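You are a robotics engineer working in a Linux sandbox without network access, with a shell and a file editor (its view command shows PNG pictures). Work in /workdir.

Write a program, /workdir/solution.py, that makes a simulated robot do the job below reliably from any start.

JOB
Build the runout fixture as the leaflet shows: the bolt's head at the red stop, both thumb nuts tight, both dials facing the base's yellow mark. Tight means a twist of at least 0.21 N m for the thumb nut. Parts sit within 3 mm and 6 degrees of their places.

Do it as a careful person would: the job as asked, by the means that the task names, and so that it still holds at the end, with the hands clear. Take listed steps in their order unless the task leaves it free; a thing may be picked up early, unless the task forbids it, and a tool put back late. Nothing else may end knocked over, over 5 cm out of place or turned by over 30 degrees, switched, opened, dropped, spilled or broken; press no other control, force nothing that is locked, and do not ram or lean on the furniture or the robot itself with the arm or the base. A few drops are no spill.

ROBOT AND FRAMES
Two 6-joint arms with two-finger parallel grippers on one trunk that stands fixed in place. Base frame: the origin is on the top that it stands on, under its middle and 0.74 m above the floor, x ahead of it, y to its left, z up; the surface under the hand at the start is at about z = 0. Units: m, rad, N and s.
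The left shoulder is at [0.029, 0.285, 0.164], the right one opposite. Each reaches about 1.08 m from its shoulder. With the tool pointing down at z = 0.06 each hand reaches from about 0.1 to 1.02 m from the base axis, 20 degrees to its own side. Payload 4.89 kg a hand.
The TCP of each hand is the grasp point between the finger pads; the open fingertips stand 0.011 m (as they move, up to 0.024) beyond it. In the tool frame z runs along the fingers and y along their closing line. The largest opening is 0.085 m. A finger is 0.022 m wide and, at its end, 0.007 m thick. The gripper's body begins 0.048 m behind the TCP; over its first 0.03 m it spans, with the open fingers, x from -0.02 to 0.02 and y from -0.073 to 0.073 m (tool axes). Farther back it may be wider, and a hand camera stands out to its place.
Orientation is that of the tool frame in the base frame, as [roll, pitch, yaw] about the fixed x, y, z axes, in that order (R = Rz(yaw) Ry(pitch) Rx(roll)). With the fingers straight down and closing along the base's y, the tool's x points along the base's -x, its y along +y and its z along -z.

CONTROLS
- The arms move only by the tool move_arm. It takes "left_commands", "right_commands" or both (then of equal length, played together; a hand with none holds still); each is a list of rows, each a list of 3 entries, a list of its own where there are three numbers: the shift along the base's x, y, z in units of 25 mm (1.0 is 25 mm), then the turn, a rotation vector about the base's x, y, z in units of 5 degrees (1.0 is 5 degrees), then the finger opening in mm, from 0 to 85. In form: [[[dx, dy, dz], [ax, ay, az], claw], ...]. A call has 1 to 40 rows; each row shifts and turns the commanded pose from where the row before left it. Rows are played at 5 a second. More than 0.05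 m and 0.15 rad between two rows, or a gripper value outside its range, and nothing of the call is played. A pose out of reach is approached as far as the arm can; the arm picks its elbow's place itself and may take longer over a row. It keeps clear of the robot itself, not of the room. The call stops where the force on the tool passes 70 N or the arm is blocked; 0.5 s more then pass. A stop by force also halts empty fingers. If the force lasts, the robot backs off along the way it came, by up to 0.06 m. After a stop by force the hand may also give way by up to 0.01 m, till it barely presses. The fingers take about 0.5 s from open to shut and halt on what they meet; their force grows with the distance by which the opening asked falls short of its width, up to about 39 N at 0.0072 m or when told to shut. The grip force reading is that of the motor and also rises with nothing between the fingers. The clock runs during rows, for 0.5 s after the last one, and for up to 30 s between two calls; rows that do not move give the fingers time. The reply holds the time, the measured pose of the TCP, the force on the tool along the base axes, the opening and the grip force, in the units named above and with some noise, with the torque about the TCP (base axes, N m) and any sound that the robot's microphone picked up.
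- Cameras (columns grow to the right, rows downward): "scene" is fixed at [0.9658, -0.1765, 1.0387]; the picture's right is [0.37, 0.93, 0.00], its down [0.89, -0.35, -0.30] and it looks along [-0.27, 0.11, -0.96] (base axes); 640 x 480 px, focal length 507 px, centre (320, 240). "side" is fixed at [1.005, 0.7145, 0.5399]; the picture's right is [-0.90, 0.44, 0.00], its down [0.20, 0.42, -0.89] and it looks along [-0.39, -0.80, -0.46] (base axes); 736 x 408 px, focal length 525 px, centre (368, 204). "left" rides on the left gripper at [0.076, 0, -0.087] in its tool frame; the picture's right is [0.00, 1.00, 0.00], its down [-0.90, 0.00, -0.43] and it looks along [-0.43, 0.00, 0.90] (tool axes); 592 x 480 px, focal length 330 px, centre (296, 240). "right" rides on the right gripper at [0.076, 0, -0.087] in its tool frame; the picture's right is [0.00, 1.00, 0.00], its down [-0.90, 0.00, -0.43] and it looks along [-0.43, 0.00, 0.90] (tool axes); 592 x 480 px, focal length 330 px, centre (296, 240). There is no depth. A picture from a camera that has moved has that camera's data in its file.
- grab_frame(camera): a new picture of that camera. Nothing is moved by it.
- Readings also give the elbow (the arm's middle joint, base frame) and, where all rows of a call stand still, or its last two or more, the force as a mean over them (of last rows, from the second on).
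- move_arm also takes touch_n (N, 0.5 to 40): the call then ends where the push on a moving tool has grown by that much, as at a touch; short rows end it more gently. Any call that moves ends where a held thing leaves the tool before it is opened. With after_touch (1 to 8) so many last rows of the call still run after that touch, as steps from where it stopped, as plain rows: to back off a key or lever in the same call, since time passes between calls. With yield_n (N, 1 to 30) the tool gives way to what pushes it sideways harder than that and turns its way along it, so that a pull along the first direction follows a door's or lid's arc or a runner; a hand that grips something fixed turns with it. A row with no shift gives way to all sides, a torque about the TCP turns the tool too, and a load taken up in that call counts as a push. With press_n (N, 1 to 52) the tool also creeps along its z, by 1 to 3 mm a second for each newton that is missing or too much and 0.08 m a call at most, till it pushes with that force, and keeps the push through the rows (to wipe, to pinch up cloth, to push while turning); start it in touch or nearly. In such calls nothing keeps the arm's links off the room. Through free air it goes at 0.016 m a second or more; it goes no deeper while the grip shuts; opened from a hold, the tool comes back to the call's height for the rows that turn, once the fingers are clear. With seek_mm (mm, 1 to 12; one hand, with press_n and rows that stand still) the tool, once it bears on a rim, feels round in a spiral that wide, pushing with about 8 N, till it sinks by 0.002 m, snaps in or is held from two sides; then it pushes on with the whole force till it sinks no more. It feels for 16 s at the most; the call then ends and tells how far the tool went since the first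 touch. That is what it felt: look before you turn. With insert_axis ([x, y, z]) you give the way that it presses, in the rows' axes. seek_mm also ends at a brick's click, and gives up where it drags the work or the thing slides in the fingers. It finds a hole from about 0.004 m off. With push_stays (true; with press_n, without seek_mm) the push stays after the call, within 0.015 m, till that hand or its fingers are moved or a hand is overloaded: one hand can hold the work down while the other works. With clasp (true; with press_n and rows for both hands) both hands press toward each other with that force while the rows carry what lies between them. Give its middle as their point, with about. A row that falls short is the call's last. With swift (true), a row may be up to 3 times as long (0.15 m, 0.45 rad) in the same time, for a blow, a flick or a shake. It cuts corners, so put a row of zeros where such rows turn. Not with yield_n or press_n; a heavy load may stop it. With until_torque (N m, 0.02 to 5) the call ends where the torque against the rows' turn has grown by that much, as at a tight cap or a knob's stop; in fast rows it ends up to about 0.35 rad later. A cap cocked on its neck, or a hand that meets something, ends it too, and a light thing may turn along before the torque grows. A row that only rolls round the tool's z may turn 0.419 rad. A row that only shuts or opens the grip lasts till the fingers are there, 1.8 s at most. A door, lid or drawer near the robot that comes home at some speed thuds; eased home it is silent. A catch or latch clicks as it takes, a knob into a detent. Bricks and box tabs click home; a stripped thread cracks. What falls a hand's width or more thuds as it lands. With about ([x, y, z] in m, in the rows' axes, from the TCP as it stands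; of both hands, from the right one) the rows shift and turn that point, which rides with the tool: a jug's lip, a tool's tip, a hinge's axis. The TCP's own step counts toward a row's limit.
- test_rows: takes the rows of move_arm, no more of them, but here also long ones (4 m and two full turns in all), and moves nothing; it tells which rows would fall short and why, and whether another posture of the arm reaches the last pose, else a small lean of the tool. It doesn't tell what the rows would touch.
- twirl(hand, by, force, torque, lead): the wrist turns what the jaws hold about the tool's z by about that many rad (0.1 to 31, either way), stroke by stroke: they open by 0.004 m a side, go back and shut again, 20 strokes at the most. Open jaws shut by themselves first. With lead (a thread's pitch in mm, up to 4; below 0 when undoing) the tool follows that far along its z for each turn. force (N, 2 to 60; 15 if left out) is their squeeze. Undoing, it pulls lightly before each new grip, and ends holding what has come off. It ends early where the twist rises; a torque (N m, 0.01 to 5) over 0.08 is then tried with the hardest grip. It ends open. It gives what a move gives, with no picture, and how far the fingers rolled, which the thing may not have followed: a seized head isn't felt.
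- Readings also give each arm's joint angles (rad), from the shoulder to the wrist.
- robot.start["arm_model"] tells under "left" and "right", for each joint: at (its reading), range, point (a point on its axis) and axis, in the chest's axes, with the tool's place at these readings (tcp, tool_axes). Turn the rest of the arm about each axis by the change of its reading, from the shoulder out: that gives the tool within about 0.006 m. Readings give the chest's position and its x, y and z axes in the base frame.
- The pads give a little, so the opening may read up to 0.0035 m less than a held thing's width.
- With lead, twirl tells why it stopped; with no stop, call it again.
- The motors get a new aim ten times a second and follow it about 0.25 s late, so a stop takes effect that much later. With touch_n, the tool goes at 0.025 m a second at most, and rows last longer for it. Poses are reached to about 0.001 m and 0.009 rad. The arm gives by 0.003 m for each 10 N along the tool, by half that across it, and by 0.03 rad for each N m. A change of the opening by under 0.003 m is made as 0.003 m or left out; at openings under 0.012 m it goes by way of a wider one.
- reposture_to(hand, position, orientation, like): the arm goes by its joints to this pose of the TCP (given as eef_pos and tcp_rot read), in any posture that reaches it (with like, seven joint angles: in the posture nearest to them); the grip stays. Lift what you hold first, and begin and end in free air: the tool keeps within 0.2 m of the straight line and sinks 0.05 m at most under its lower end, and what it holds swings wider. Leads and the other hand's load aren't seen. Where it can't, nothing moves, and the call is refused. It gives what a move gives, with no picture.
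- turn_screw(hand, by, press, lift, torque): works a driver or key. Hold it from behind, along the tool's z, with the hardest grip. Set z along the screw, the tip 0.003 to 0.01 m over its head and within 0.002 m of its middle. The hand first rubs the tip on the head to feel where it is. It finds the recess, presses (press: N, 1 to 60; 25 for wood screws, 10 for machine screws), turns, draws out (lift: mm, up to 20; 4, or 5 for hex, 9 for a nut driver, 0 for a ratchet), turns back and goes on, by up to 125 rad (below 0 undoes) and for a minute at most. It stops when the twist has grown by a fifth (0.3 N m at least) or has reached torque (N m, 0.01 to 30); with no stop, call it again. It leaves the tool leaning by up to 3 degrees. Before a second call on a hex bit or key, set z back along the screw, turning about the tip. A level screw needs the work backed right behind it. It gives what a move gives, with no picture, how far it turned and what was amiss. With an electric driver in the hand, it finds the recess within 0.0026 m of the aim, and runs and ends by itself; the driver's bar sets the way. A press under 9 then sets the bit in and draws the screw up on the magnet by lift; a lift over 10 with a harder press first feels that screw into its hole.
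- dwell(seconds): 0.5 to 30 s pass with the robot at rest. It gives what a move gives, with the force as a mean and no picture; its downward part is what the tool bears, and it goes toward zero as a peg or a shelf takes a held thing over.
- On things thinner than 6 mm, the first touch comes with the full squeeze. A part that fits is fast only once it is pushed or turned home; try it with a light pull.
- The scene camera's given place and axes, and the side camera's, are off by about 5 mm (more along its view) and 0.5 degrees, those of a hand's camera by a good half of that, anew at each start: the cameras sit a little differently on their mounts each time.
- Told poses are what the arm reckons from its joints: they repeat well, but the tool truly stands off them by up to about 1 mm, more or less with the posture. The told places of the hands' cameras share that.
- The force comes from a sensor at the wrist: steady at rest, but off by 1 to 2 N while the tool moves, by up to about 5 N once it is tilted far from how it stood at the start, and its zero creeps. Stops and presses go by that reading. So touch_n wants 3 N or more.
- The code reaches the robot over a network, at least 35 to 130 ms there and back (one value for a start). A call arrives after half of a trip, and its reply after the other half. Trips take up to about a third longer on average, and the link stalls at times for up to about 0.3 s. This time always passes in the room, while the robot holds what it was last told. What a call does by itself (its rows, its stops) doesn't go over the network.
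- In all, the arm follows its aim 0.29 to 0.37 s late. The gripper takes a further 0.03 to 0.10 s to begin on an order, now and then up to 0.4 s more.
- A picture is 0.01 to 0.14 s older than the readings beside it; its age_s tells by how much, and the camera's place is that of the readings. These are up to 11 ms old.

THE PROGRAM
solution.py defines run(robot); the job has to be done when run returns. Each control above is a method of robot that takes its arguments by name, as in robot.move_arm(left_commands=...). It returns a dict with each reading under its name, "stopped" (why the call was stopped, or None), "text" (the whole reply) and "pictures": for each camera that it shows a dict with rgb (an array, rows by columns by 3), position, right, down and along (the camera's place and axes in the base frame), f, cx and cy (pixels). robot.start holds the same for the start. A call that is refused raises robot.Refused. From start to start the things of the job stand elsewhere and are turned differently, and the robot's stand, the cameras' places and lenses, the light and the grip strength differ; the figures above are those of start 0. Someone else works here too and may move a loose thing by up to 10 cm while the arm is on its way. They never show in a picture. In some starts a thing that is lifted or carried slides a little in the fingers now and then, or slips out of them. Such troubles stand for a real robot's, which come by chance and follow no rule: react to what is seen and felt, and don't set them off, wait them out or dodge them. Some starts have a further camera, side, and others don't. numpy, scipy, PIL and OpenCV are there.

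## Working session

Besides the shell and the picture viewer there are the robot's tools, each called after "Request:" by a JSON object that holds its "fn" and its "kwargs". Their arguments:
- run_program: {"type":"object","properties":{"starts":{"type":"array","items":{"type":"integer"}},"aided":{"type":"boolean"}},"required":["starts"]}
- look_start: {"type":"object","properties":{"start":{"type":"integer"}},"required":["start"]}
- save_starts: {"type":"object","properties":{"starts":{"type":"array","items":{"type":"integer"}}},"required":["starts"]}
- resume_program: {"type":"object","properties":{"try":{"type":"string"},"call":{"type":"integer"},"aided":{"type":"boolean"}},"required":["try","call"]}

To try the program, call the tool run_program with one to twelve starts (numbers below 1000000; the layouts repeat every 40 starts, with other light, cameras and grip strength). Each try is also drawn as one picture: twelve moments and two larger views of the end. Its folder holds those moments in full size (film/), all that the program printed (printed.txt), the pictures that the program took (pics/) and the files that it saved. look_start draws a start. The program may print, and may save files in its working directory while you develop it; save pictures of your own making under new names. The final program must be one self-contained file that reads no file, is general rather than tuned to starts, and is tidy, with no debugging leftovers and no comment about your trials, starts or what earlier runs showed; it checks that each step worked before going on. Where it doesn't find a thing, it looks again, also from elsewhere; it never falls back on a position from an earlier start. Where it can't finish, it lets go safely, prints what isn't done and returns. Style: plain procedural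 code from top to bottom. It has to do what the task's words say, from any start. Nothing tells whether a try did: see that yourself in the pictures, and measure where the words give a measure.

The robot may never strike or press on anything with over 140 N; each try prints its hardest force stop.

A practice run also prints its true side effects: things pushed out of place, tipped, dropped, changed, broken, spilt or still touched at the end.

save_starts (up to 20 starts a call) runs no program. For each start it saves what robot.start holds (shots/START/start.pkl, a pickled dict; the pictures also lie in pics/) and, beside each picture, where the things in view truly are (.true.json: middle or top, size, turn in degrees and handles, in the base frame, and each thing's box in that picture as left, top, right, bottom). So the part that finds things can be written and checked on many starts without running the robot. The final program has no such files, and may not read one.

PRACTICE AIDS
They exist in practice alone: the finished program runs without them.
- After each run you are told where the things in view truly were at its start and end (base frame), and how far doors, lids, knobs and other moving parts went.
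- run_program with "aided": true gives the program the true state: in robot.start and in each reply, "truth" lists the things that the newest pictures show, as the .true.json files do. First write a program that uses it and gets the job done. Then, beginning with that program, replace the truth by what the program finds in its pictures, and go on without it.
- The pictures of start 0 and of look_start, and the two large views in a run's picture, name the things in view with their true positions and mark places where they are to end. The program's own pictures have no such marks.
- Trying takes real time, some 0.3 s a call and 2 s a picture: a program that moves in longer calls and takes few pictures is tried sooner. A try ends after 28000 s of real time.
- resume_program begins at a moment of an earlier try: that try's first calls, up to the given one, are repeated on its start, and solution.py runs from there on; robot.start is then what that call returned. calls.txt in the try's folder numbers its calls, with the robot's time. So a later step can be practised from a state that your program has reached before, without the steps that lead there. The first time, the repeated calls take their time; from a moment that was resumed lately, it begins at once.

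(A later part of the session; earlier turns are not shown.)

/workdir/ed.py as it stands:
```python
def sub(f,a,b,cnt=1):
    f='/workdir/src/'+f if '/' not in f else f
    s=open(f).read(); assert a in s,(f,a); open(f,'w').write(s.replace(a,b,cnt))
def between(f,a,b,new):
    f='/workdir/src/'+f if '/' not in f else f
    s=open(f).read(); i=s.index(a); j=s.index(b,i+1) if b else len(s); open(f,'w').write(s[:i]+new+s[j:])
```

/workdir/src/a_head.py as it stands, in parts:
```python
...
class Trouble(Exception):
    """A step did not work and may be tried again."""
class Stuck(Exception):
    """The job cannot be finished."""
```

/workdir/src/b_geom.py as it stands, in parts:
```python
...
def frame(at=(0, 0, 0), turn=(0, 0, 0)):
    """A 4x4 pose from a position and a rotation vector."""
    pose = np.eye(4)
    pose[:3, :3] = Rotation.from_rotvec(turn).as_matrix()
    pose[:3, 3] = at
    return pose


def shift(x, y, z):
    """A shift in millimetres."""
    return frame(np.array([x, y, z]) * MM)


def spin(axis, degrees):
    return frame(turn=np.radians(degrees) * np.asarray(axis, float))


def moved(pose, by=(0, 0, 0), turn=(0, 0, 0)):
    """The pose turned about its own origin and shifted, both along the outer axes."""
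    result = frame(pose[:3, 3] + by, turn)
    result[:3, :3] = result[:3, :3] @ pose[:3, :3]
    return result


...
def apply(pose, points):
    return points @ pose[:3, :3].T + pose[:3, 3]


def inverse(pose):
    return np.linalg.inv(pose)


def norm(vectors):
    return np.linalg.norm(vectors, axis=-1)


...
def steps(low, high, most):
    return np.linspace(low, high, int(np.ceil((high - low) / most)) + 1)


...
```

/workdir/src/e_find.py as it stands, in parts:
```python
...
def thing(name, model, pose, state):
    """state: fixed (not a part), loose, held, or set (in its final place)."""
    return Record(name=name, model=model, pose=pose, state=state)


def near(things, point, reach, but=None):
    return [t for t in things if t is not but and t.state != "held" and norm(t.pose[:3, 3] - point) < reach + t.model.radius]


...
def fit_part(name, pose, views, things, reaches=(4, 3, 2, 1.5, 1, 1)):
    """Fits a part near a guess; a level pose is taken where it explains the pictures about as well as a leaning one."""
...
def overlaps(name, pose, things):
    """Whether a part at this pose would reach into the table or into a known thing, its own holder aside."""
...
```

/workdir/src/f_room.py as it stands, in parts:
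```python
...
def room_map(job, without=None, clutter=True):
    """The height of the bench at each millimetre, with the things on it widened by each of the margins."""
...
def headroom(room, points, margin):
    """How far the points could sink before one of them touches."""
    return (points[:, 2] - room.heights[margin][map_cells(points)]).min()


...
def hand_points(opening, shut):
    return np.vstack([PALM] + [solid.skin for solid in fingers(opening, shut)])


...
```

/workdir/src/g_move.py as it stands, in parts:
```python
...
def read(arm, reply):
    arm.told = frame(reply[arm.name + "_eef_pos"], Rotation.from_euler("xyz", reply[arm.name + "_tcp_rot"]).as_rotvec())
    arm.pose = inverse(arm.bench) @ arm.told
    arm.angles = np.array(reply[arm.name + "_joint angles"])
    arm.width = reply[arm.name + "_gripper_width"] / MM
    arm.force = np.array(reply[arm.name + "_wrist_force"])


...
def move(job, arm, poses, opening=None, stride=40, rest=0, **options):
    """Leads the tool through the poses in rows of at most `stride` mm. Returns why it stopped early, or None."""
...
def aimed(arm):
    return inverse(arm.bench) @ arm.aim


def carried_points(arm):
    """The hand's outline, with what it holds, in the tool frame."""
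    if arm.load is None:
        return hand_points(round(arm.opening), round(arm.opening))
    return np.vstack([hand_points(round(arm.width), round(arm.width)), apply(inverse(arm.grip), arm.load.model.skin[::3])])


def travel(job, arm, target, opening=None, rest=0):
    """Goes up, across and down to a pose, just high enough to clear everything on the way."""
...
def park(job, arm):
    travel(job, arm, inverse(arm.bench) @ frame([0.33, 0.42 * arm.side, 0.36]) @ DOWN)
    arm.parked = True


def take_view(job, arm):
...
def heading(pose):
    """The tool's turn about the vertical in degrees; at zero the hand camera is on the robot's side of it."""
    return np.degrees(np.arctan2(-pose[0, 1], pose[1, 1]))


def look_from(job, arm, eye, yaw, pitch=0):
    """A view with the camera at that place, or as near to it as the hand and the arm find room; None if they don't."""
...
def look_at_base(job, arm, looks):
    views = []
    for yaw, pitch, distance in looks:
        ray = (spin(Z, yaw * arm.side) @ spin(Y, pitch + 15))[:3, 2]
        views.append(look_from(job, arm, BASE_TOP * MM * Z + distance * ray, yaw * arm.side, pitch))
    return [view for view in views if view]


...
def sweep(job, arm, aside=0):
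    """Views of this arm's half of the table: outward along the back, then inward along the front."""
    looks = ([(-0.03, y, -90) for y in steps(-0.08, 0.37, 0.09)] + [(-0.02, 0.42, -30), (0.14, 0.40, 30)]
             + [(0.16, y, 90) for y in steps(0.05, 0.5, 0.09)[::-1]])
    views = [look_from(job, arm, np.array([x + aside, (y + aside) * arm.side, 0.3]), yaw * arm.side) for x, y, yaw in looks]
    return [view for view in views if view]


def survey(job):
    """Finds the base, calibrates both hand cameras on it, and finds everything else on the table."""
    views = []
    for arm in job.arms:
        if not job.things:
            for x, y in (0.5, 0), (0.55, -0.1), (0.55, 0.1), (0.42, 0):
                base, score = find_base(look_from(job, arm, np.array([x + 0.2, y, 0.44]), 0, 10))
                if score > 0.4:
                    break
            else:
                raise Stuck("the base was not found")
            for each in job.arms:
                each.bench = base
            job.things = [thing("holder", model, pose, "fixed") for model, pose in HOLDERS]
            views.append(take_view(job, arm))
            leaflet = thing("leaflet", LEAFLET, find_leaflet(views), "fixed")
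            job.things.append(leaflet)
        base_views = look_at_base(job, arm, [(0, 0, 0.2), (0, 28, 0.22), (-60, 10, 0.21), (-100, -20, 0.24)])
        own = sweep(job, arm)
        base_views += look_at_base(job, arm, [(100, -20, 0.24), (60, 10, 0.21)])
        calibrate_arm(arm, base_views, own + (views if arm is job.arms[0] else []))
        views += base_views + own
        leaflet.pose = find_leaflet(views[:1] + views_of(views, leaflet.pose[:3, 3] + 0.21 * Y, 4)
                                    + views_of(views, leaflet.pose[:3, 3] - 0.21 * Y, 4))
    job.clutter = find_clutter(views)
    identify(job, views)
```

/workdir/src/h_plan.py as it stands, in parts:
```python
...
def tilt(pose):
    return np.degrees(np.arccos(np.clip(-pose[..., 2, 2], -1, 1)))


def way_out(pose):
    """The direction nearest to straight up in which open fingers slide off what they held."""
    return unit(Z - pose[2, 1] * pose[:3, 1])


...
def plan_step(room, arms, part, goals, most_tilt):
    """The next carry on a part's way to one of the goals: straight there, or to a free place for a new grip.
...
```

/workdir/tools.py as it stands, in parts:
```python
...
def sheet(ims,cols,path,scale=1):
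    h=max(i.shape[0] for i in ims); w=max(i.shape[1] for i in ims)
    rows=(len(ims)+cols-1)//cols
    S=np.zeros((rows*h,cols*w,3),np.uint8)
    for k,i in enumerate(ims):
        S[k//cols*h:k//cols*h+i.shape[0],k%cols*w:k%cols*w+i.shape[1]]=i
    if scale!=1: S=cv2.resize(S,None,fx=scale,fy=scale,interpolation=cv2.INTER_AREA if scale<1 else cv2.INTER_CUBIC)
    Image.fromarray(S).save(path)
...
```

```bash
cd /workdir; cat > src/i_carry.py <<'E'
# ---------------------------------------------------------------- carrying one part

def close_views(job, arm, point, yaw):
    """Near views of a point, from both sides and from behind."""
    eyes = apply(frame(point) @ spin(Z, yaw), np.array([(-15, -65, 175), (-15, 65, 175), (-105, 0, 165)]) * MM)
    if norm(eyes[1] - arm.pose[:3, 3]) < norm(eyes[0] - arm.pose[:3, 3]):
        eyes[:2] = eyes[1::-1].copy()
    return [view for view in (look_from(job, arm, eye, yaw) for eye in eyes) if view]


def others_than(job, part):
    return [t for t in job.things if t is not part]


def forget(job, part, why):
    job.things = others_than(job, part)
    job.lost_at = part.pose[:3, 3]
    raise Trouble(f"the {part.name} {why}")


def locate(job, arm, part, yaw):
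    """Corrects the poses of a part and of its loose neighbours from near by."""
    views = close_views(job, arm, part.pose[:3, 3], yaw)
    for other in sorted(near(job.things, part.pose[:3, 3], part.model.radius + 0.02), key=lambda t: t is part):
        if other.state == "loose":
            pose, score = fit_part(other.name, other.pose, views, others_than(job, other), (6, 4, 3, 2, 1.5, 1, 1))
            note("located", other.name, pose, other.pose, score)  # dev
            if score > KINDS[other.name].sure:
                other.pose = pose
            elif other is part:
                forget(job, part, "is not where it was")


def clear_above(room, pose, points, way):
    """The pose drawn back along the way till the points are well above everything."""
    while headroom(room, apply(pose, points), 3) < 8 * MM:
        pose = moved(pose, 2 * MM * way)
    return pose


def take(job, part, plan):
    arm, grasp = plan.arm, plan.start @ plan.grip
    hover = clear_above(room_map(job), grasp, hand_points(plan.opening, 0), way_out(grasp))
    travel(job, arm, hover, plan.opening, rest=1)
    pose, score = fit(part.model, part.pose, [take_view(job, arm)], near(others_than(job, part), part.pose[:3, 3], 0.05), (2, 1.5, 1))
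    note("hover", part.name, pose, part.pose, score)  # dev
    if score < KINDS[part.name].sure - 0.08:
        forget(job, part, "has been moved")
    if move(job, arm, [grasp], stride=5, touch_n=6):
        move(job, arm, [hover], stride=10)
        forget(job, part, "could not be reached: the fingers met something")
    move(job, arm, [], 0, rest=2)
    if abs(arm.width + 1 - plan.width) > 3:
        width = arm.width
        move(job, arm, [], plan.opening, rest=1)
        move(job, arm, [hover], stride=10)
        forget(job, part, f"was missed: the fingers shut to {width:.0f} mm")
    arm.load, arm.width_held, part.state = part, arm.width, "held"
    arm.grip = plan.grip @ frame(apply(inverse(grasp), arm.pose[:3, 3]) * [1, 0, 1])
    part.pose = plan.start
    check_hold(job, arm, True)
    move(job, arm, [moved(grasp, 25 * MM * Z)], stride=8)


def check_hold(job, arm, first=False):
    """Looks at the part between the fingers and corrects the grip if it has slid."""
    view, part = take_view(job, arm), arm.load
    tool = view.pose @ inverse(arm.mount)
    freedom = np.array([np.r_[tool[:3, 0], 0, 0, 0], np.r_[tool[:3, 2], 0, 0, 0], np.r_[0, 0, 0, tool[:3, 1]]])
    pose, score = fit(part.model, tool @ inverse(arm.grip), [view], (), (8, 6, 4, 3, 2, 1.5, 1, 1), freedom)
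    note("in hand", part.name, inverse(tool) @ pose, inverse(arm.grip), score)  # dev


def let_go(job, arm, opening):
    """Opens the fingers and draws them off."""
    part, here = arm.load, arm.pose
    part.pose, part.state, arm.load = here @ inverse(arm.grip), "loose", None
    move(job, arm, [], opening, rest=2)
    move(job, arm, [clear_above(room_map(job), aimed(arm), hand_points(opening, 0), way_out(here))], stride=12)


def put(job, plan):
    """Brings the held part to its goal, and feels that it has got there."""
    arm, part = plan.arm, plan.arm.load
    travel(job, arm, clear_above(room_map(job), plan.goal @ arm.grip, carried_points(arm), Z), rest=1)
    check_hold(job, arm)
    target = plan.goal @ arm.grip
    move(job, arm, [moved(target, -2 * MM * Z)], stride=3, touch_n=4)
    note("lowered", part.name, arm.pose, target, 0)  # dev
    if plan.final and part.name != "bolt" and arm.pose[2, 3] > target[2, 3] + 2 * MM:
        move(job, arm, [], rest=2, press_n=12, seek_mm=5, insert_axis=[0, 0, -1])
        note("sought", part.name, arm.pose, target, 0)  # dev
    if part.name == "nut" and plan.final and plan.goal[2, 3] > 0.1:
        tighten(job, arm)
    let_go(job, arm, plan.release)


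def tighten(job, arm):
    for _ in range(4):
        reply = job.robot.twirl(hand=arm.name, by=31, force=15, torque=0.3, lead=1.5)
        read(arm, reply)
        arm.aim = arm.told
        print(reply["text"], {k: v for k, v in reply.items() if k not in ("text", "pictures", "truth") and not k.startswith(("left", "right", "chest"))})  # dev
        if reply["stopped"]:
            break


def carry(job, part, goals, most_tilt):
    """Takes a part one step toward one of the goals. Tells whether it has arrived."""
    plan = plan_step(room_map(job, part), job.arms, part, goals, most_tilt)
    if plan:
        locate(job, plan.arm, part, heading(plan.start @ plan.grip))
        plan = plan_step(room_map(job, part), [plan.arm], part, goals, most_tilt)
    if not plan:
        raise Stuck(f"there is no room to grip the {part.name}")
    print("plan", part.name, plan.arm.name, plan.final, round(plan.cost, 1), tilt(plan.start @ plan.grip).round(), tilt(plan.goal @ plan.grip).round(), plan.width, plan.opening, plan.release)  # dev
    take(job, part, plan)
    put(job, plan)
    locate(job, plan.arm, part, heading(plan.arm.pose))
    note("placed", part.name, part.pose, plan.goal, 0)  # dev
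    return plan.final


E
cat > src/j_job.py <<'E'
# ---------------------------------------------------------------- the job

STEPS = ([("dowel", shift(x, y, 35)) for y in (-62, 62) for x in (-20, 20)]
         + [("riser", shift(0, y, 36) @ CROSS) for y in (-62, 62)]
         + [("vee", shift(0, y, 56) @ CROSS) for y in (-62, 62)]
         + [("stop", shift(0, -100, 50)), ("bolt", shift(0, -7.2, 66.8))]
         + [("column", shift(0, y, 73)) for y in (-130, 130)]
         + [("bridge", shift(0, 0, 104))]
         + [("washer", shift(0, y, 112)) for y in (-130, 130)]
         + [("nut", shift(0, y, 122)) for y in (-130, 130)]
         + [("dial", shift(0, y, 141.5)) for y in (-33, 33)])


def loose(job, name):
    return [t for t in job.things if t.name == name and t.state == "loose"]


def run(robot):
    job = Record(robot=robot, arms=[make_arm(robot.start, "right", -1), make_arm(robot.start, "left", 1)], things=[], clutter=[])
    done = restore(job)  # dev
    if done is None:  # dev
        survey(job)
        done = 0  # dev
        checkpoint(job, 0)  # dev
    for number, (name, goal) in enumerate(STEPS):
        if number < done: continue  # dev
        if number >= LAST_STEP: break  # dev
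        for _ in range(4):
            if name == "dial":
                part = max(loose(job, name), key=lambda t: t.pose[2, 3])
                if part.pose[2, 2] < 0.9:
                    homes = [home @ turn for home in KINDS[name].homes if not overlaps(name, home, others_than(job, part)) for turn in (EYE, spin(Z, 180))]
                    carry(job, part, homes, 60)
                    continue
            else:
                part = min(loose(job, name), key=lambda t: norm(t.pose[:3, 3] - goal[:3, 3]) - t.pose[2, 2] ** 2)
            if carry(job, part, [goal @ turn for turn in KINDS[name].turns], 0):
                part.state = "set"
                break
        checkpoint(job, number + 1)  # dev
    for arm in job.arms:
        park(job, arm)
E
cat > src/dev_hooks.py <<'E'


# ---- development hooks
import pickle as _pickle, base64 as _b64, time as _time, traceback as _tb
np.set_printoptions(suppress=True, linewidth=220, precision=1)
_S = Record(calls=0, views=[], time=0, truth=None)


class _Counted:
    def __init__(self, robot):
        self.robot, self.start, self.Refused = robot, robot.start, robot.Refused

    def __getattr__(self, name):
        def call(**k):
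            _S.calls += 1
            r = getattr(self.robot, name)(**k)
            _S.time = r.get("time", _S.time)
            _S.truth = r.get("truth", _S.truth)
            return r
        return call


def trace(job, arm, reply, rows, options):
    if options or reply["stopped"] or VERBOSE:
        extra = reply["text"] if VERBOSE > 1 or "seek_mm" in options else ""
        extra = " ".join(l for l in extra.split("\n") if not l.startswith(("left_", "right_", "chest", "time")))
        print(f"  #{_S.calls} t{_S.time:.0f} {arm.name[0]} n{len(rows)} {options} at{arm.pose[:3, 3] * 1000} err{gap(arm.aim, arm.told)[0] * 1000} F{arm.force} w{arm.width:.1f} {reply['stopped'] or ''} {extra}")


def note(what, name, pose, was, score):
    by, turn = gap(was, pose)
    print(f"  #{_S.calls} t{_S.time:.0f} {what} {name} at{pose[:3, 3] * 1000} d{by * 1000} r{np.degrees(turn)} s{score:.2f}")


def _things(job):
    return [(t.name, t.pose, t.state) for t in job.things if t.name != "holder"]


def keep_view(job, arm, view):
    _S.views.append(dict(call=_S.calls, arm=arm.name, told=view.told, f=view.f, centre=view.centre, width=arm.width, grip=arm.grip if arm.load else None,
                         load=arm.load and arm.load.name, bench=arm.bench, mount=arm.mount, things=_things(job)))


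def checkpoint(job, number):
    state = dict(number=number, calls=_S.calls, things=_things(job), clutter=job.clutter,
                 arms=[{k: v for k, v in vars(a).items() if k != "load"} for a in job.arms])
    _pickle.dump(state, open(f"state{number}.pkl", "wb"))
    print(f"CHECKPOINT {number} call {_S.calls} t{_S.time:.0f} cpu{_time.process_time():.0f}")
    if number == 0:
        for t in job.things:
            if t.name != "holder":
                print("   ", t.name, t.pose[:3, 3] * 1000, t.pose[2, :3])


def restore(job):
    if not STATE:
        return None
    state = _pickle.loads(_b64.b64decode(STATE))
    _S.calls = state["calls"]
    job.clutter = state["clutter"]
    job.things = [thing("holder", m, p, "fixed") for m, p in HOLDERS] + [thing(n, LEAFLET if n == "leaflet" else KINDS[n].model, p, s) for n, p, s in state["things"]]
    job.arms = [Record(load=None, **a) for a in state["arms"]]
    return state["number"]


_make_arm, _run = make_arm, run


def make_arm(start, name, side):
    return None if STATE else _make_arm(start, name, side)


def run(robot):
    try:
        _run(_Counted(robot))
    except Exception:
        print(_tb.format_exc())
    _pickle.dump(_S.views, open("views.pkl", "wb"))
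    print(f"END call {_S.calls} t{_S.time:.0f} cpu{_time.process_time():.0f}")
E
cat > build.py <<'E'
"""build.py [final] [state=runs/X/stateN.pkl] [last=N] [verbose=N] [extra=file]"""
import sys,glob,base64,re
a=dict((x.split('=')+[1])[:2] for x in sys.argv[1:])
s=''.join(open(f).read() for f in sorted(glob.glob('/workdir/src/[a-z]_*.py')))
if 'final' in a:
    s=''.join(l for l in s.splitlines(True) if not l.rstrip().endswith('# dev'))
else:
    st=base64.b64encode(open(a['state'],'rb').read()) if 'state' in a else None
    s+=open('/workdir/src/dev_hooks.py').read()+f"\nVERBOSE={a.get('verbose',0)}\nLAST_STEP={a.get('last',99)}\nSTATE={st!r}\n"
    if 'extra' in a: s+=open(a['extra']).read()
compile(s,'solution.py','exec'); open('/workdir/solution.py','w').write(s); print(s.count('\n'),'lines')
E
python build.py last=0 verbose=1
```

```text
1306 lines
```

Request:
{"fn": "run_program", "kwargs": {"starts": [49]}}

```text
start 49: the program ran to its end; ended at 12 s after 9 calls; force stops 0; side effects: none; picture: runs/009_start49/film.png
truly, at the start (base frame, m): dowel pin middle [0.662, -0.148, 0.017], turned 17.0 degrees; dowel pin middle [0.304, -0.21, 0.017], turned 164.0 degrees; dowel pin middle [0.503, -0.065, 0.027], turned 158.0 degrees; dowel pin middle [0.42, -0.095, 0.027], turned 90.0 degrees; riser block middle [0.49, -0.313, 0.006], turned -129.0 degrees; vee block middle [0.639, -0.04, 0.024], turned -58.0 degrees; riser block middle [0.47, -0.166, 0.016], turned 31.0 degrees; vee block middle [0.575, -0.197, 0.024], turned -159.0 degrees; end stop middle [0.39, -0.162, 0.042], turned 90.0 degrees; long test bolt middle [0.6, 0.1, 0.026], turned 180.0 degrees; gauge bridge middle [0.53, 0.1, 0.024], turned 90.0 degrees;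 square column middle [0.595, 0.297, 0.065], turned 90.0 degrees; thick washer middle [0.595, 0.365, 0.02], turned 90.0 degrees; square column middle [0.525, 0.297, 0.065], turned 90.0 degrees; thick washer middle [0.526, 0.365, 0.02], turned 100.0 degrees; dial gauge middle [0.481, 0.379, 0.02], turned 130.0 degrees
truly, at the end (base frame, m): dowel pin middle [0.662, -0.148, 0.017], turned 17.0 degrees; dowel pin middle [0.304, -0.21, 0.017], turned 164.0 degrees; dowel pin middle [0.503, -0.065, 0.027], turned 158.0 degrees; dowel pin middle [0.42, -0.095, 0.027], turned 90.0 degrees; riser block middle [0.49, -0.313, 0.006], turned -129.0 degrees; vee block middle [0.639, -0.04, 0.024], turned -58.0 degrees; riser block middle [0.47, -0.166, 0.016], turned 31.0 degrees; vee block middle [0.575, -0.197, 0.024], turned -159.0 degrees; end stop middle [0.39, -0.162, 0.042], turned 90.0 degrees; long test bolt middle [0.6, 0.1, 0.026], turned 180.0 degrees; gauge bridge middle [0.53, 0.1, 0.024], turned 90.0 degrees; square column middle [0.595, 0.297, 0.065], turned 90.0 degrees; thick washer middle [0.595, 0.365, 0.02], turned 90.0 degrees; square column middle [0.525, 0.297, 0.065], turned 90.0 degrees; thick washer middle [0.526, 0.365, 0.02], turned 100.0 degrees; dial gauge middle [0.481, 0.379, 0.02], turned 130.0 degrees
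  #1 t3 l n8 {} at[329.9 419.9 360.2] err[-0.1 -0.1  0.2] F[0.5 0.5 0. ] w85.2  
  #2 t6 r n11 {} at[686.3  -8.9 341. ] err[-0.6  0.2 -0.1] F[-0.8  0.1  0.3] w85.2  
  #4 t8 r n4 {} at[735.6 -99.2 340.8] err[-0.7  0.2 -0.3] F[-1.   0.7  0.2] w85.2  
  #6 t10 r n6 {} at[641.   58.2 341.1] err[-0.4 -0.5  0. ] F[-0.1  0.4  0.4] w85.2  
  #8 t12 r n3 {} at[680.5   0.6 341.2] err[-0.8 -0.1  0.1] F[-0.9  0.3  0.3] w85.2  
Traceback (most recent call last):
  File "solution.py", line 1298, in run
    _run(_Counted(robot))
    ~~~~^^^^^^^^^^^^^^^^^
  File "solution.py", line 1203, in run
    survey(job)
    ~~~~~~^^^^^
  File "solution.py", line 908, in survey
    raise Stuck("the base was not found")
<run_path>.Stuck: the base was not found

END call 9 t12 cpu2
```

```bash
cd /workdir; ls runs/009_start49/pics; python - <<'E'
import tools,glob,numpy as np
from PIL import Image
fs=[f for f in sorted(glob.glob('runs/009_start49/pics/*right.png'))][1:]
tools.sheet([np.array(Image.open(f))[...,:3] for f in fs],2,'tmp/a.png',0.8)
E
```

```text
000_left.json
000_left.png
000_right.json
000_right.png
000_scene.json
000_scene.png
000_side.json
000_side.png
004_right.json
004_right.png
006_right.json
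006_right.png
008_right.json
008_right.png
011_right.json
011_right.png
```

View /workdir/tmp/a.png

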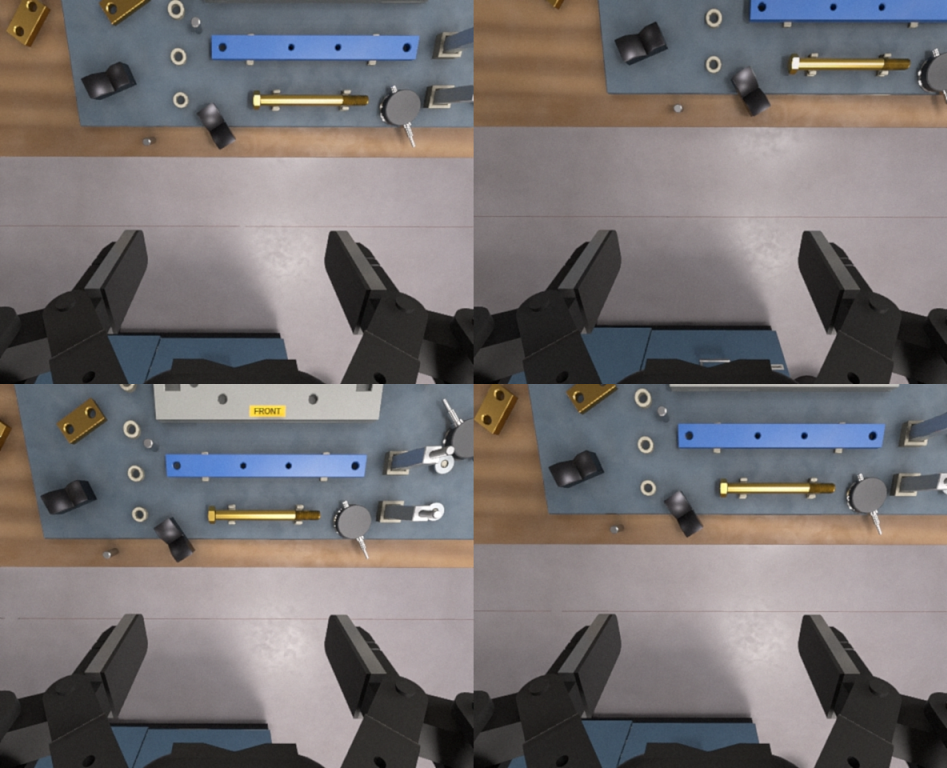

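```bash
cd /workdir; python - <<'E'
from ed import *
sub('g_move.py','np.array([x + 0.2, y, 0.44]), 0, 10)','np.array([x, y, 0.47]), 0, 10)')
sub('g_move.py','for x, y in (0.5, 0), (0.55, -0.1), (0.55, 0.1), (0.42, 0):','for x, y in (0.45, 0), (0.42, -0.1), (0.42, 0.1), (0.52, 0):')
sub('g_move.py','spin(Y, pitch + 15)','spin(Y, pitch - 15)')
between('g_move.py','    looks = ([(-0.03','    views = [look_from(job, arm, np.array([x + aside','''    looks = ([(-0.02, y, -90) for y in steps(0.13, 0.49, 0.1)] + [(-0.08, 0.42, -30), (0.08, 0.38, 30)]
             + [(0.16, y, 90) for y in steps(0.01, 0.37, 0.1)[::-1]])
''')
E
python build.py last=0 verbose=1
```

```text
1306 lines
```

Request:
{"fn": "run_program", "kwargs": {"starts": [49], "aided": true}}

```text
start 49: the program ran to its end; ended at 130 s after 80 calls; force stops 0; side effects: none; picture: runs/010_start49/film.png
truly, at the start (base frame, m): dowel pin middle [0.662, -0.148, 0.017], turned 17.0 degrees; dowel pin middle [0.304, -0.21, 0.017], turned 164.0 degrees; dowel pin middle [0.503, -0.065, 0.027], turned 158.0 degrees; dowel pin middle [0.42, -0.095, 0.027], turned 90.0 degrees; riser block middle [0.49, -0.313, 0.006], turned -129.0 degrees; vee block middle [0.639, -0.04, 0.024], turned -58.0 degrees; riser block middle [0.47, -0.166, 0.016], turned 31.0 degrees; vee block middle [0.575, -0.197, 0.024], turned -159.0 degrees; end stop middle [0.39, -0.162, 0.042], turned 90.0 degrees; long test bolt middle [0.6, 0.1, 0.026], turned 180.0 degrees; gauge bridge middle [0.53, 0.1, 0.024], turned 90.0 degrees; square column middle [0.595, 0.297, 0.065], turned 90.0 degrees; thick washer middle [0.595, 0.365, 0.02], turned 90.0 degrees; square column middle [0.525, 0.297, 0.065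], turned 90.0 degrees; thick washer middle [0.526, 0.365, 0.02], turned 100.0 degrees; dial gauge middle [0.481, 0.379, 0.02], turned 130.0 degrees
truly, at the end (base frame, m): dowel pin middle [0.662, -0.148, 0.017], turned 17.0 degrees; dowel pin middle [0.304, -0.21, 0.017], turned 164.0 degrees; dowel pin middle [0.503, -0.065, 0.027], turned 158.0 degrees; dowel pin middle [0.42, -0.095, 0.027], turned 90.0 degrees; riser block middle [0.49, -0.313, 0.006], turned -129.0 degrees; vee block middle [0.639, -0.04, 0.024], turned -58.0 degrees; riser block middle [0.47, -0.166, 0.016], turned 31.0 degrees; vee block middle [0.575, -0.197, 0.024], turned -159.0 degrees; end stop middle [0.39, -0.162, 0.042], turned 90.0 degrees; long test bolt middle [0.6, 0.1, 0.026], turned 180.0 degrees; gauge bridge middle [0.53, 0.1, 0.024], turned 90.0 degrees; square column middle [0.595, 0.297, 0.065], turned 90.0 degrees; thick washer middle [0.595, 0.365, 0.02], turned 90.0 degrees; square column middle [0.525, 0.297, 0.065], turned 90.0 degrees; thick washer middle [0.526, 0.365, 0.02], turned 100.0 degrees; dial gauge middle [0.481, 0.379, 0.02], turned 130.0 degrees
 -0.3] w85.2  
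  #50 t67 l n4 {} at[-19.7  54.4 211.5] err[ 0.5  0.5 -1.2] F[ 0.6 -0.1  0.4] w85.2  
  #52 t69 l n4 {} at[-19.8 144.2 211.8] err[ 0.4  0.3 -0.9] F[ 0.5 -0.1  0.3] w85.2  
  #54 t70 l n4 {} at[-19.7 234.5 212. ] err[ 0.5  0.6 -0.7] F[-0.4 -0.7  0.3] w85.2  
  #56 t72 l n4 {} at[-19.8 324.5 211.5] err[ 0.4  0.6 -1.2] F[ 0.4 -0.1  0.6] w85.2  
  #58 t74 l n4 {} at[-19.4 414.4 211.3] err[ 0.8  0.5 -1.4] F[0.1 0.6 0.1] w85.2  
  #60 t77 l n10 {} at[-13.3 382.1 211.3] err[ 0.9  0.3 -1.4] F[-0.4 -0.1 -0.1] w85.2  
  #62 t80 l n10 {} at[147.  418.5 211.5] err[ 1.   0.6 -1.2] F[ 0.8 -0.4  0. ] w85.2  
  #64 t82 l n9 {} at[160.8 446.2 211.6] err[ 0.6  0.1 -1.1] F[-0.5  0.1  0.3] w85.2  
  #66 t84 l n4 {} at[161.  356.6 211.5] err[ 0.8  0.5 -1.2] F[-0.1  0.2  0.5] w85.2  
  #68 t86 l n4 {} at[161.1 266.1 211. ] err[ 0.9  0.  -1.7] F[-0.5  0.2  0.3] w85.2  
  #70 t88 l n4 {} at[160.8 176.6 211.5] err[ 0.6  0.5 -1.2] F[-0.3  0.6  0.7] w85.2  
  #72 t90 l n4 {} at[161.   86.2 211.7] err[ 0.8  0.1 -1. ] F[0.  0.4 0.7] w85.2  
  #74 t92 l n6 {} at[  6.3 -35.3 169.3] err[-0.1  0.4 -1.3] F[0.2 1.6 0.8] w85.2  
  #76 t95 l n10 {} at[ 21.1  35.2 138.9] err[ 0.2 -0.6 -1.1] F[-0.5  0.1  0.2] w85.2  
calibrated left [ 0.4  0.1 -0. ] [ 0.1 -0.1  2.3 -4.5 -1.7 -3.8] 0.7359019654850714
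CHECKPOINT 0 call 77 t95 cpu45
    leaflet [-92.5  19.1   0. ] [0. 0. 1.]
    stop [ -34.6 -261.7   42. ] [-0.  0.  1.]
    bridge [104.9  -0.1  24. ] [-0. -0.  1.]
    washer [100.6 264.9  20. ] [ 0. -0.  1.]
    washer [169.3 264.7  20. ] [-0. -0.  1.]
    dowel [  -4.8 -195.2   27. ] [-0.  0.  1.]
    column [169.1 196.7  65. ] [0. 0. 1.]
    bolt [175.3  -0.2  26. ] [0. 0. 1.]
    column [ 99.1 196.7  65. ] [ 0. -0.  1.]
    nut [165.  377.8   8. ] [-0. -0.  1.]
    dowel [-120.7 -309.8   17. ] [0. 0. 1.]
    nut [ 28.3 389.9   8. ] [-0. -0.  1.]
    dowel [ 237. -248.   17.] [0. 0. 1.]
    vee [ 214.  -140.2   24. ] [-0. -0.  1.]
    dowel [  77.9 -165.2   27. ] [ 0. -0.  1.]
    vee [ 150.4 -296.9   24. ] [-0.  0.  1.]
    riser [  45.4 -265.7   16. ] [-0.  0.  1.]
    dial [185.8 139.2  19.5] [-1.  0. -0.]
    dial [ 67.7 289.8  19.5] [-1. -0.  0.]
    riser [  65.4 -412.6    6. ] [-0. -0.  1.]
  #78 t128 l n14 {} at[-95.8 318.2 359.2] err[-0.3 -0.8 -1. ] F[-0.2  0.  -0.3] w85.2  
  #79 t129 r n1 {} at[ -95.6 -520.3  359.7] err[-0.9  0.4 -0.6] F[-0.5  0.6 -0.3] w85.2  
  #80 t130 l n1 {} at[-95.7 318.1 359. ] err[-0.2 -0.9 -1.2] F[-0.4  0.1 -0.3] w85.2  
END call 80 t130 cpu45
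```

```bash
cd /workdir
python build.py state=runs/010_start49/state0.pkl last=6 verbose=1
```

```text
1306 lines
```

Request:
{"fn": "resume_program", "kwargs": {"try": "010_start49", "call": 77, "aided": true}}

```text
start 49: the program ran to its end; ended at 333 s after 147 calls; force stops 0; side effects: none; picture: runs/011_start49/film.png
truly, at the start (base frame, m): dowel pin middle [0.662, -0.148, 0.017], turned 17.0 degrees; dowel pin middle [0.304, -0.21, 0.017], turned 164.0 degrees; dowel pin middle [0.503, -0.065, 0.027], turned 158.0 degrees; dowel pin middle [0.42, -0.095, 0.027], turned 90.0 degrees; riser block middle [0.49, -0.313, 0.006], turned -129.0 degrees; vee block middle [0.639, -0.04, 0.024], turned -58.0 degrees; riser block middle [0.47, -0.166, 0.016], turned 31.0 degrees; vee block middle [0.575, -0.197, 0.024], turned -159.0 degrees; end stop middle [0.39, -0.162, 0.042], turned 90.0 degrees; long test bolt middle [0.6, 0.1, 0.026], turned 180.0 degrees; gauge bridge middle [0.53, 0.1, 0.024], turned 90.0 degrees; square column middle [0.595, 0.297, 0.065], turned 90.0 degrees; thick washer middle [0.595, 0.365, 0.02], turned 90.0 degrees; square column middle [0.525, 0.297, 0.065], turned 90.0 degrees; thick washer middle [0.526, 0.365, 0.02], turned 100.0 degrees; dial gauge middle [0.481, 0.379, 0.02], turned 130.0 degrees
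truly, at the end (base frame, m): dowel pin middle [0.446, 0.163, 0.04], turned 25.0 degrees; dowel pin middle [0.406, 0.163, 0.039], turned 166.0 degrees; dowel pin middle [0.445, 0.038, 0.039], turned 162.0 degrees; dowel pin middle [0.405, 0.038, 0.041], turned 85.0 degrees; riser block middle [0.425, 0.163, 0.036], turned -90.0 degrees; vee block middle [0.639, -0.04, 0.024], turned -58.0 degrees; riser block middle [0.425, 0.038, 0.036], turned 90.0 degrees; vee block middle [0.575, -0.197, 0.024], turned -159.0 degrees; end stop middle [0.39, -0.162, 0.042], turned 90.0 degrees; long test bolt middle [0.601, 0.1, 0.026], turned 180.0 degrees; gauge bridge middle [0.53, 0.1, 0.024], turned 90.0 degrees; square column middle [0.595, 0.297, 0.065], turned 90.0 degrees; thick washer middle [0.595, 0.365, 0.02], turned 90.0 degrees; square column middle [0.525, 0.297, 0.065], turned 90.0 degrees; thick washer middle [0.526, 0.365, 0.02], turned 100.0 degrees; dial gauge middle [0.481, 0.379, 0.02], turned 130.0 degrees
r riser at[  65.5 -413.3    5.2] d[ 0.2 -0.4 -0.8] r[-0.1 -0.5  0. ] s0.58
  #207 t301 r n4 {'touch_n': 6} at[  65.9 -413.1   27.2] err[ 0.5 -0.2  1.2] F[-0.4 -0.1  0.3] w46.5  
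  #208 t302 r n2 {} at[  65.8 -413.1   27.1] err[ 0.4 -0.2  1.1] F[-0.3  0.4  0.5] w30.0  
  #209 t302 in hand riser at[-1.1  0.  23.8] d[-1.5  0.   2.7] r[-0.  -1.8  0. ] s0.53
  #210 t304 r n4 {} at[  65.5 -413.4   51.8] err[ 0.1 -0.5  0.8] F[-0.9  0.4 -1.7] w30.0  
  #211 t308 r n18 {} at[ 0.6 62.5 96.1] err[0.1 0.5 1. ] F[-0.7 -0.1 -0.9] w30.0  
  #212 t308 in hand riser at[-0.8  0.  23.1] d[-1.2  0.   2. ] r[ 0.  -1.7 -0. ] s0.57
  #213 t310 r n14 {'touch_n': 4} at[ 0.8 62.4 85.9] err[ 0.3  0.4 30.8] F[-0.8 -0.4 -1.2] w30.0 stopped in row 6 (right hand): the force on the tool changed by as much as was asked; the commanded pose now lies on the row's line, as far along as the tool got 
  #213 t310 lowered riser at[ 0.8 62.4 85.9] d[ 0.3  0.4 28.8] r[0.2 0.2 0. ] s0.00
  #214 t319 r n2 {'press_n': 12, 'seek_mm': 5, 'insert_axis': [0, 0, -1]} at[ 0.7 62.5 57.5] err[ -0.1   0.1 -28.4] F[-0.6 -0.1  1. ] w30.0 stopped in row 2 (right hand): it sank and bears again, or is held from two sides; the commanded pose is now the measured one right joints allow a turn about the tool's z of: [2.094, -3.84] the right tool went since the first touch: [0.0001, 0.0001, -0.0282] stopped in row 2 (right hand): it sank and bears again, or is held from two sides; the commanded pose is now the measured one
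  #214 t319 sought riser at[ 0.7 62.5 57.5] d[0.2 0.5 0.4] r[-1.1  0.3 -0.4] s0.00
  #215 t320 r n2 {} at[ 0.7 62.5 57.4] err[ 0.   0.  -0.1] F[-1.   0.2  0.4] w46.5  
  #216 t322 r n3 {} at[ 0.6 63.7 91.5] err[-0.1  0.5  0. ] F[-0.7 -0.1 -0.1] w46.5  
  #217 t324 r n6 {} at[ 62.  126.3 122.1] err[-0.1  0.1  0.2] F[-0.9  0.1  0.1] w46.5  
  #219 t326 r n5 {} at[ 61.4  -3.7 121.4] err[ 0.   0.1 -0.5] F[-0.9  0.  -0.1] w46.5  
  #221 t327 r n4 {} at[-28.7  62.  112.3] err[-0.5  0.3  0.4] F[-0.3 -0.2  0.4] w46.5  
  #222 t327 located bridge at[104.7  -0.2  24. ] d[-0.3 -0.1  0. ] r[ 0.  0. -0.] s0.69
  #222 t327 located riser at[ 0.5 62.4 35. ] d[ 0.4  0.3 -1.4] r[-0.4  0.1 -0.2] s0.60
  #222 t327 placed riser at[ 0.5 62.4 35. ] d[ 0.5  0.4 -1. ] r[-1.5  0.4 -0.5] s0.00
CHECKPOINT 6 call 222 t327 cpu12
  #223 t332 r n18 {} at[ -94.3 -519.5  360. ] err[ 0.4  1.2 -0.3] F[-0.4 -0.3  0.1] w46.5  
  #224 t333 l n1 {} at[-95.7 318.3 359.1] err[-0.2 -0.7 -1.1] F[-0.4  0.3  0.3] w85.2  
END call 224 t333 cpu13
```

```bash
cd /workdir; grep -v "n[0-9]* {} " runs/011_start49/printed.txt | sed 's/the commanded pose.*got//; s/stopped in row \([0-9]*\) (\w* hand)/STOP\1/; s/; the commanded pose is now the measured one//g; s/right joints allow[^]]*]//; s/the force on the tool changed by as much as was asked/touch/' | cut -c1-260
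```

```text
  #84 t106 located dowel at[  -4.9 -195.2   27. ] d[-0.1 -0.   0. ] r[ 0.   0.  -4.5] s0.43
plan dowel right True 0.1 0.0 0.0 12 28 28
  #86 t108 hover dowel at[  -4.4 -195.5   27.2] d[ 0.5 -0.2  0.2] r[ 0.3 -2.2  0.2] s0.44
  #87 t110 r n6 {'touch_n': 6} at[  -5.4 -195.7   51.7] err[-0.5 -0.4 -0.3] F[-0.1  0.1  0.1] w28.5  
  #89 t111 in hand dowel at[ 3.3 -0.  19.5] d[ 3.8 -0.  -5.2] r[ 0.  -0.5  0. ] s0.33
  #92 t115 in hand dowel at[ 1.5 -0.  21.8] d[ 1.9 -0.  -2.8] r[-0.  -0.8 -0. ] s0.46
  #93 t117 r n8 {'touch_n': 4} at[-20.7 -61.9  69.8] err[-0.3  0.  12.1] F[-0.1  0.1  0.8] w11.7 STOP6: touch;  
  #93 t117 lowered dowel at[-20.7 -61.9  69.8] d[-0.3  0.  10.1] r[ 0.1 -0.  -0.1] s0.00
  #94 t130 r n2 {'press_n': 12, 'seek_mm': 5, 'insert_axis': [0, 0, -1]} at[-21.2 -61.6  65.2] err[-0.5  0.3 -4.6] F[-0.7  0.   0.1] w11.7 STOP2: it sank and bears again, or is held from two sides  the right tool went since the first touch: [-0.0006, 0.0005, -
  #94 t130 sought dowel at[-21.2 -61.6  65.2] d[-0.8  0.3  5.5] r[-0.6 -0.3 -0.1] s0.00
  #102 t138 located bridge at[105.2  -0.1  24. ] d[ 0.2 -0.1  0. ] r[ 0. -0. -0.] s0.68
  #102 t138 located dowel at[-20.2 -61.5  40.2] d[ 0.4  0.4 -0.3] r[   4.1   -1.7 -176.1] s0.43
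  #102 t138 placed dowel at[-20.2 -61.5  40.2] d[-0.2  0.5  5.2] r[   3.7   -0.9 -176.2] s0.00
CHECKPOINT 1 call 102 t138 cpu2
  #108 t145 located bridge at[105.   0.  24.] d[-0.2  0.2  0. ] r[-0. -0.  0.] s0.64
  #108 t145 located dowel at[  77.9 -165.2   27. ] d[ 0. -0.  0.] r[ 0.   0.  -0.5] s0.45
plan dowel right True 0.2 0.0 0.0 12 28 28
  #110 t147 hover dowel at[  77.9 -165.6   27.4] d[-0.  -0.4  0.4] r[ 0.3 -0.2  0. ] s0.53
  #111 t149 r n6 {'touch_n': 6} at[  75.  -165.6   52.3] err[-0.   0.2  0.3] F[-0.7 -0.2  0.4] w27.6  
  #113 t150 in hand dowel at[ 0.6  0.  19.8] d[ 3.6  0.  -5.5] r[-0.  -2.1 -0. ] s0.49
  #116 t154 in hand dowel at[ 0.7  0.  19.6] d[ 3.7  0.  -5.7] r[ 0.  -2.1 -0. ] s0.51
  #117 t156 r n8 {'touch_n': 4} at[ 17.  -62.9  69. ] err[-0.1 -0.1 10.7] F[ 0.1  1.1 -1.7] w11.7 STOP6: touch;  
  #117 t156 lowered dowel at[ 17.  -62.9  69. ] d[-0.1 -0.1  8.7] r[-0.2  0.1 -0.2] s0.00
  #118 t169 r n2 {'press_n': 12, 'seek_mm': 5, 'insert_axis': [0, 0, -1]} at[ 16.6 -62.9  63.9] err[-0.4  0.  -5.1] F[-0.4 -0.2  0.4] w11.7 STOP2: it sank and bears again, or is held from two sides  the right tool went since the first touch: [-0.0006, -0.0002,
  #118 t169 sought dowel at[ 16.6 -62.9  63.9] d[-0.5 -0.1  3.6] r[-0.2 -0.7  0.7] s0.00
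  #126 t178 located bridge at[105.   0.  24.] d[0. 0. 0.] r[ 0.  0. -0.] s0.67
  #126 t178 located dowel at[ 19.9 -62.   38.1] d[ 0.1  0.1 -0.5] r[ -1.5   1.  112.1] s0.42
  #126 t178 placed dowel at[ 19.9 -62.   38.1] d[-0.1 -0.   3.1] r[ -1.    0.3 112.8] s0.00
CHECKPOINT 2 call 126 t178 cpu4
  #132 t185 located dowel at[-120.9 -310.6   17. ] d[-0.2 -0.8 -0. ] r[-0.   0.  -7.2] s0.48
plan dowel right True 0.1 0.0 0.0 12 28 28
  #134 t187 hover dowel at[-121.4 -310.5   17.3] d[-0.5  0.1  0.3] r[ 0.3 -0.4 -1. ] s0.51
  #135 t189 r n6 {'touch_n': 6} at[-121.2 -310.7   42.6] err[-0.3 -0.1  0.6] F[-0.9  0.3  0.3] w27.6  
  #137 t190 in hand dowel at[ 2.3  0.  21. ] d[ 2.8  0.  -4.6] r[-0.  -2.6 -0. ] s0.51
  #140 t196 in hand dowel at[ 2.1 -0.  21.6] d[ 2.7 -0.  -4. ] r[-0.  -1.8  0. ] s0.47
  #141 t198 r n8 {'touch_n': 4} at[-20.2  61.3  69.9] err[ 0.2 -0.5 11.3] F[-0.4  1.7 -0.6] w12.0 STOP6: touch;  
  #141 t198 lowered dowel at[-20.2  61.3  69.9] d[ 0.2 -0.5  9.3] r[-0.1  0.1 -0.3] s0.00
  #142 t208 r n2 {'press_n': 12, 'seek_mm': 5, 'insert_axis': [0, 0, -1]} at[-21.   62.5  64.7] err[-0.8  1.2 -5.2] F[ 0.1 -0.8  0.3] w12.0 STOP2: it sank and bears again, or is held from two sides  the right tool went since the first touch: [-0.0008, 0.001, -
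  #142 t208 sought dowel at[-21.   62.5  64.7] d[-0.6  0.7  4.1] r[-1.1 -0.8 -0.3] s0.00
  #150 t217 located bridge at[104.4  -0.5  24. ] d[-0.7 -0.5  0. ] r[ 0.  0. -0.] s0.70
  #150 t217 located dowel at[-20.4  62.5  38.8] d[-0.2  0.3 -0.3] r[-0.1  2.  57.2] s0.41
  #150 t217 placed dowel at[-20.4  62.5  38.8] d[-0.4  0.5  3.8] r[-0.7  0.7 56.9] s0.00
CHECKPOINT 3 call 150 t217 cpu6
  #156 t224 located dowel at[ 237.3 -248.2   17. ] d[ 0.3 -0.2  0. ] r[-0.   0.  -1.5] s0.46
plan dowel right True 0.1 0.0 0.0 12 28 28
  #158 t226 hover dowel at[ 237.1 -248.4   16.4] d[-0.2 -0.2 -0.6] r[ 0.4  0.1 -0.9] s0.52
  #159 t228 r n6 {'touch_n': 6} at[ 237.5 -248.    42.4] err[0.2 0.2 0.4] F[-0.7  0.6  0.4] w27.6  
  #161 t229 in hand dowel at[ 2.7  0.  21.9] d[ 2.6  0.  -3.5] r[-0.  -1.7 -0. ] s0.46
  #164 t235 in hand dowel at[ 3.2  0.  20.9] d[ 3.1  0.  -4.4] r[-0.  -1.9 -0. ] s0.47
  #165 t237 r n8 {'touch_n': 4} at[20.1 61.6 69.7] err[-0.  -0.4 11.3] F[-0.2  0.8 -0.2] w12.0 STOP6: touch;  
  #165 t237 lowered dowel at[20.1 61.6 69.7] d[-0.  -0.4  9.3] r[ 0.2 -0.1  0. ] s0.00
  #166 t243 r n2 {'press_n': 12, 'seek_mm': 5, 'insert_axis': [0, 0, -1]} at[19.1 60.1 66.9] err[-1.  -1.5 -2.8] F[-0.9  0.6  0.1] w11.7 STOP2: it sank and bears again, or is held from two sides  the right tool went since the first touch: [-0.001, -0.0015, -0.
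  #166 t243 sought dowel at[19.1 60.1 66.9] d[-1.  -1.9  6.5] r[ 1.5 -0.7 -0.1] s0.00
  #174 t252 located bridge at[104.9   0.1  24. ] d[0.5 0.6 0. ] r[-0.  0.  0.] s0.68
  #174 t252 located dowel at[19.5 61.4 41. ] d[ 0.3  0.6 -0.5] r[   2.9    5.  -120. ] s0.45
  #174 t252 placed dowel at[19.5 61.4 41. ] d[-0.5 -0.6  6. ] r[   3.1    3.1 -120.2] s0.00
CHECKPOINT 4 call 174 t252 cpu8
  #180 t259 located stop at[ -34.6 -261.2   42. ] d[-0.   0.5  0. ] r[-0.  -0.  -1.2] s0.58
  #180 t259 located riser at[  45.3 -266.3   16. ] d[-0.  -0.6 -0. ] r[ 0.   0.  -0.2] s0.62
plan riser right True 0.2 0.0 0.0 30 46 46
  #182 t261 hover riser at[  45.2 -266.6   15.4] d[-0.1 -0.3 -0.6] r[-0.9  0.3 -0.1] s0.61
  #183 t263 r n4 {'touch_n': 6} at[  45.5 -266.8   35.5] err[ 0.2 -0.5 -0.5] F[-1.   0.4  0.4] w46.5  
  #185 t264 in hand riser at[-0.5  0.  21.2] d[-0.9  0.   1.7] r[ 0.  -1.6 -0. ] s0.55
  #188 t270 in hand riser at[-0.4  0.  20.7] d[-0.8  0.   1.2] r[-0.  -1.1 -0. ] s0.55
  #189 t272 r n13 {'touch_n': 4} at[  0.2 -62.1  81.9] err[-0.2 -0.1 28.4] F[-0.3  0.2 -1.3] w30.0 STOP6: touch;  
  #189 t272 lowered riser at[  0.2 -62.1  81.9] d[-0.2 -0.1 26.4] r[-0.2  0.2  0.1] s0.00
  #190 t281 r n2 {'press_n': 12, 'seek_mm': 5, 'insert_axis': [0, 0, -1]} at[  0.  -63.3  55.5] err[ -0.2  -1.2 -26.4] F[-1.3  0.9  0.7] w30.0 STOP2: it sank and bears again, or is held from two sides  the right tool went since the first touch: [-0.0004, -0.00
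  #190 t281 sought riser at[  0.  -63.3  55.5] d[-0.4 -1.3  0. ] r[ 0.5  0.1 -0.5] s0.00
  #198 t290 located bridge at[105.   -0.1  24. ] d[ 0.1 -0.3  0. ] r[ 0. -0. -0.] s0.67
  #198 t290 located riser at[  0.1 -62.6  34.8] d[ 0.6  0.5 -1.2] r[-1.4  0.  -0.1] s0.62
  #198 t290 placed riser at[  0.1 -62.6  34.8] d[ 0.1 -0.6 -1.2] r[-0.9  0.1 -0.6] s0.00
CHECKPOINT 5 call 198 t290 cpu10
  #204 t297 located riser at[  65.3 -413.     6. ] d[-0.  -0.4 -0. ] r[-0.   0.   0.1] s0.59
plan riser right True 0.2 0.0 0.0 30 46 46
  #206 t299 hover riser at[  65.5 -413.3    5.2] d[ 0.2 -0.4 -0.8] r[-0.1 -0.5  0. ] s0.58
  #207 t301 r n4 {'touch_n': 6} at[  65.9 -413.1   27.2] err[ 0.5 -0.2  1.2] F[-0.4 -0.1  0.3] w46.5  
  #209 t302 in hand riser at[-1.1  0.  23.8] d[-1.5  0.   2.7] r[-0.  -1.8  0. ] s0.53
  #212 t308 in hand riser at[-0.8  0.  23.1] d[-1.2  0.   2. ] r[ 0.  -1.7 -0. ] s0.57
  #213 t310 r n14 {'touch_n': 4} at[ 0.8 62.4 85.9] err[ 0.3  0.4 30.8] F[-0.8 -0.4 -1.2] w30.0 STOP6: touch;  
  #213 t310 lowered riser at[ 0.8 62.4 85.9] d[ 0.3  0.4 28.8] r[0.2 0.2 0. ] s0.00
  #214 t319 r n2 {'press_n': 12, 'seek_mm': 5, 'insert_axis': [0, 0, -1]} at[ 0.7 62.5 57.5] err[ -0.1   0.1 -28.4] F[-0.6 -0.1  1. ] w30.0 STOP2: it sank and bears again, or is held from two sides  the right tool went since the first touch: [0.0001, 0.0001, -
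  #214 t319 sought riser at[ 0.7 62.5 57.5] d[0.2 0.5 0.4] r[-1.1  0.3 -0.4] s0.00
  #222 t327 located bridge at[104.7  -0.2  24. ] d[-0.3 -0.1  0. ] r[ 0.  0. -0.] s0.69
  #222 t327 located riser at[ 0.5 62.4 35. ] d[ 0.4  0.3 -1.4] r[-0.4  0.1 -0.2] s0.60
  #222 t327 placed riser at[ 0.5 62.4 35. ] d[ 0.5  0.4 -1. ] r[-1.5  0.4 -0.5] s0.00
CHECKPOINT 6 call 222 t327 cpu12
END call 224 t333 cpu13
```

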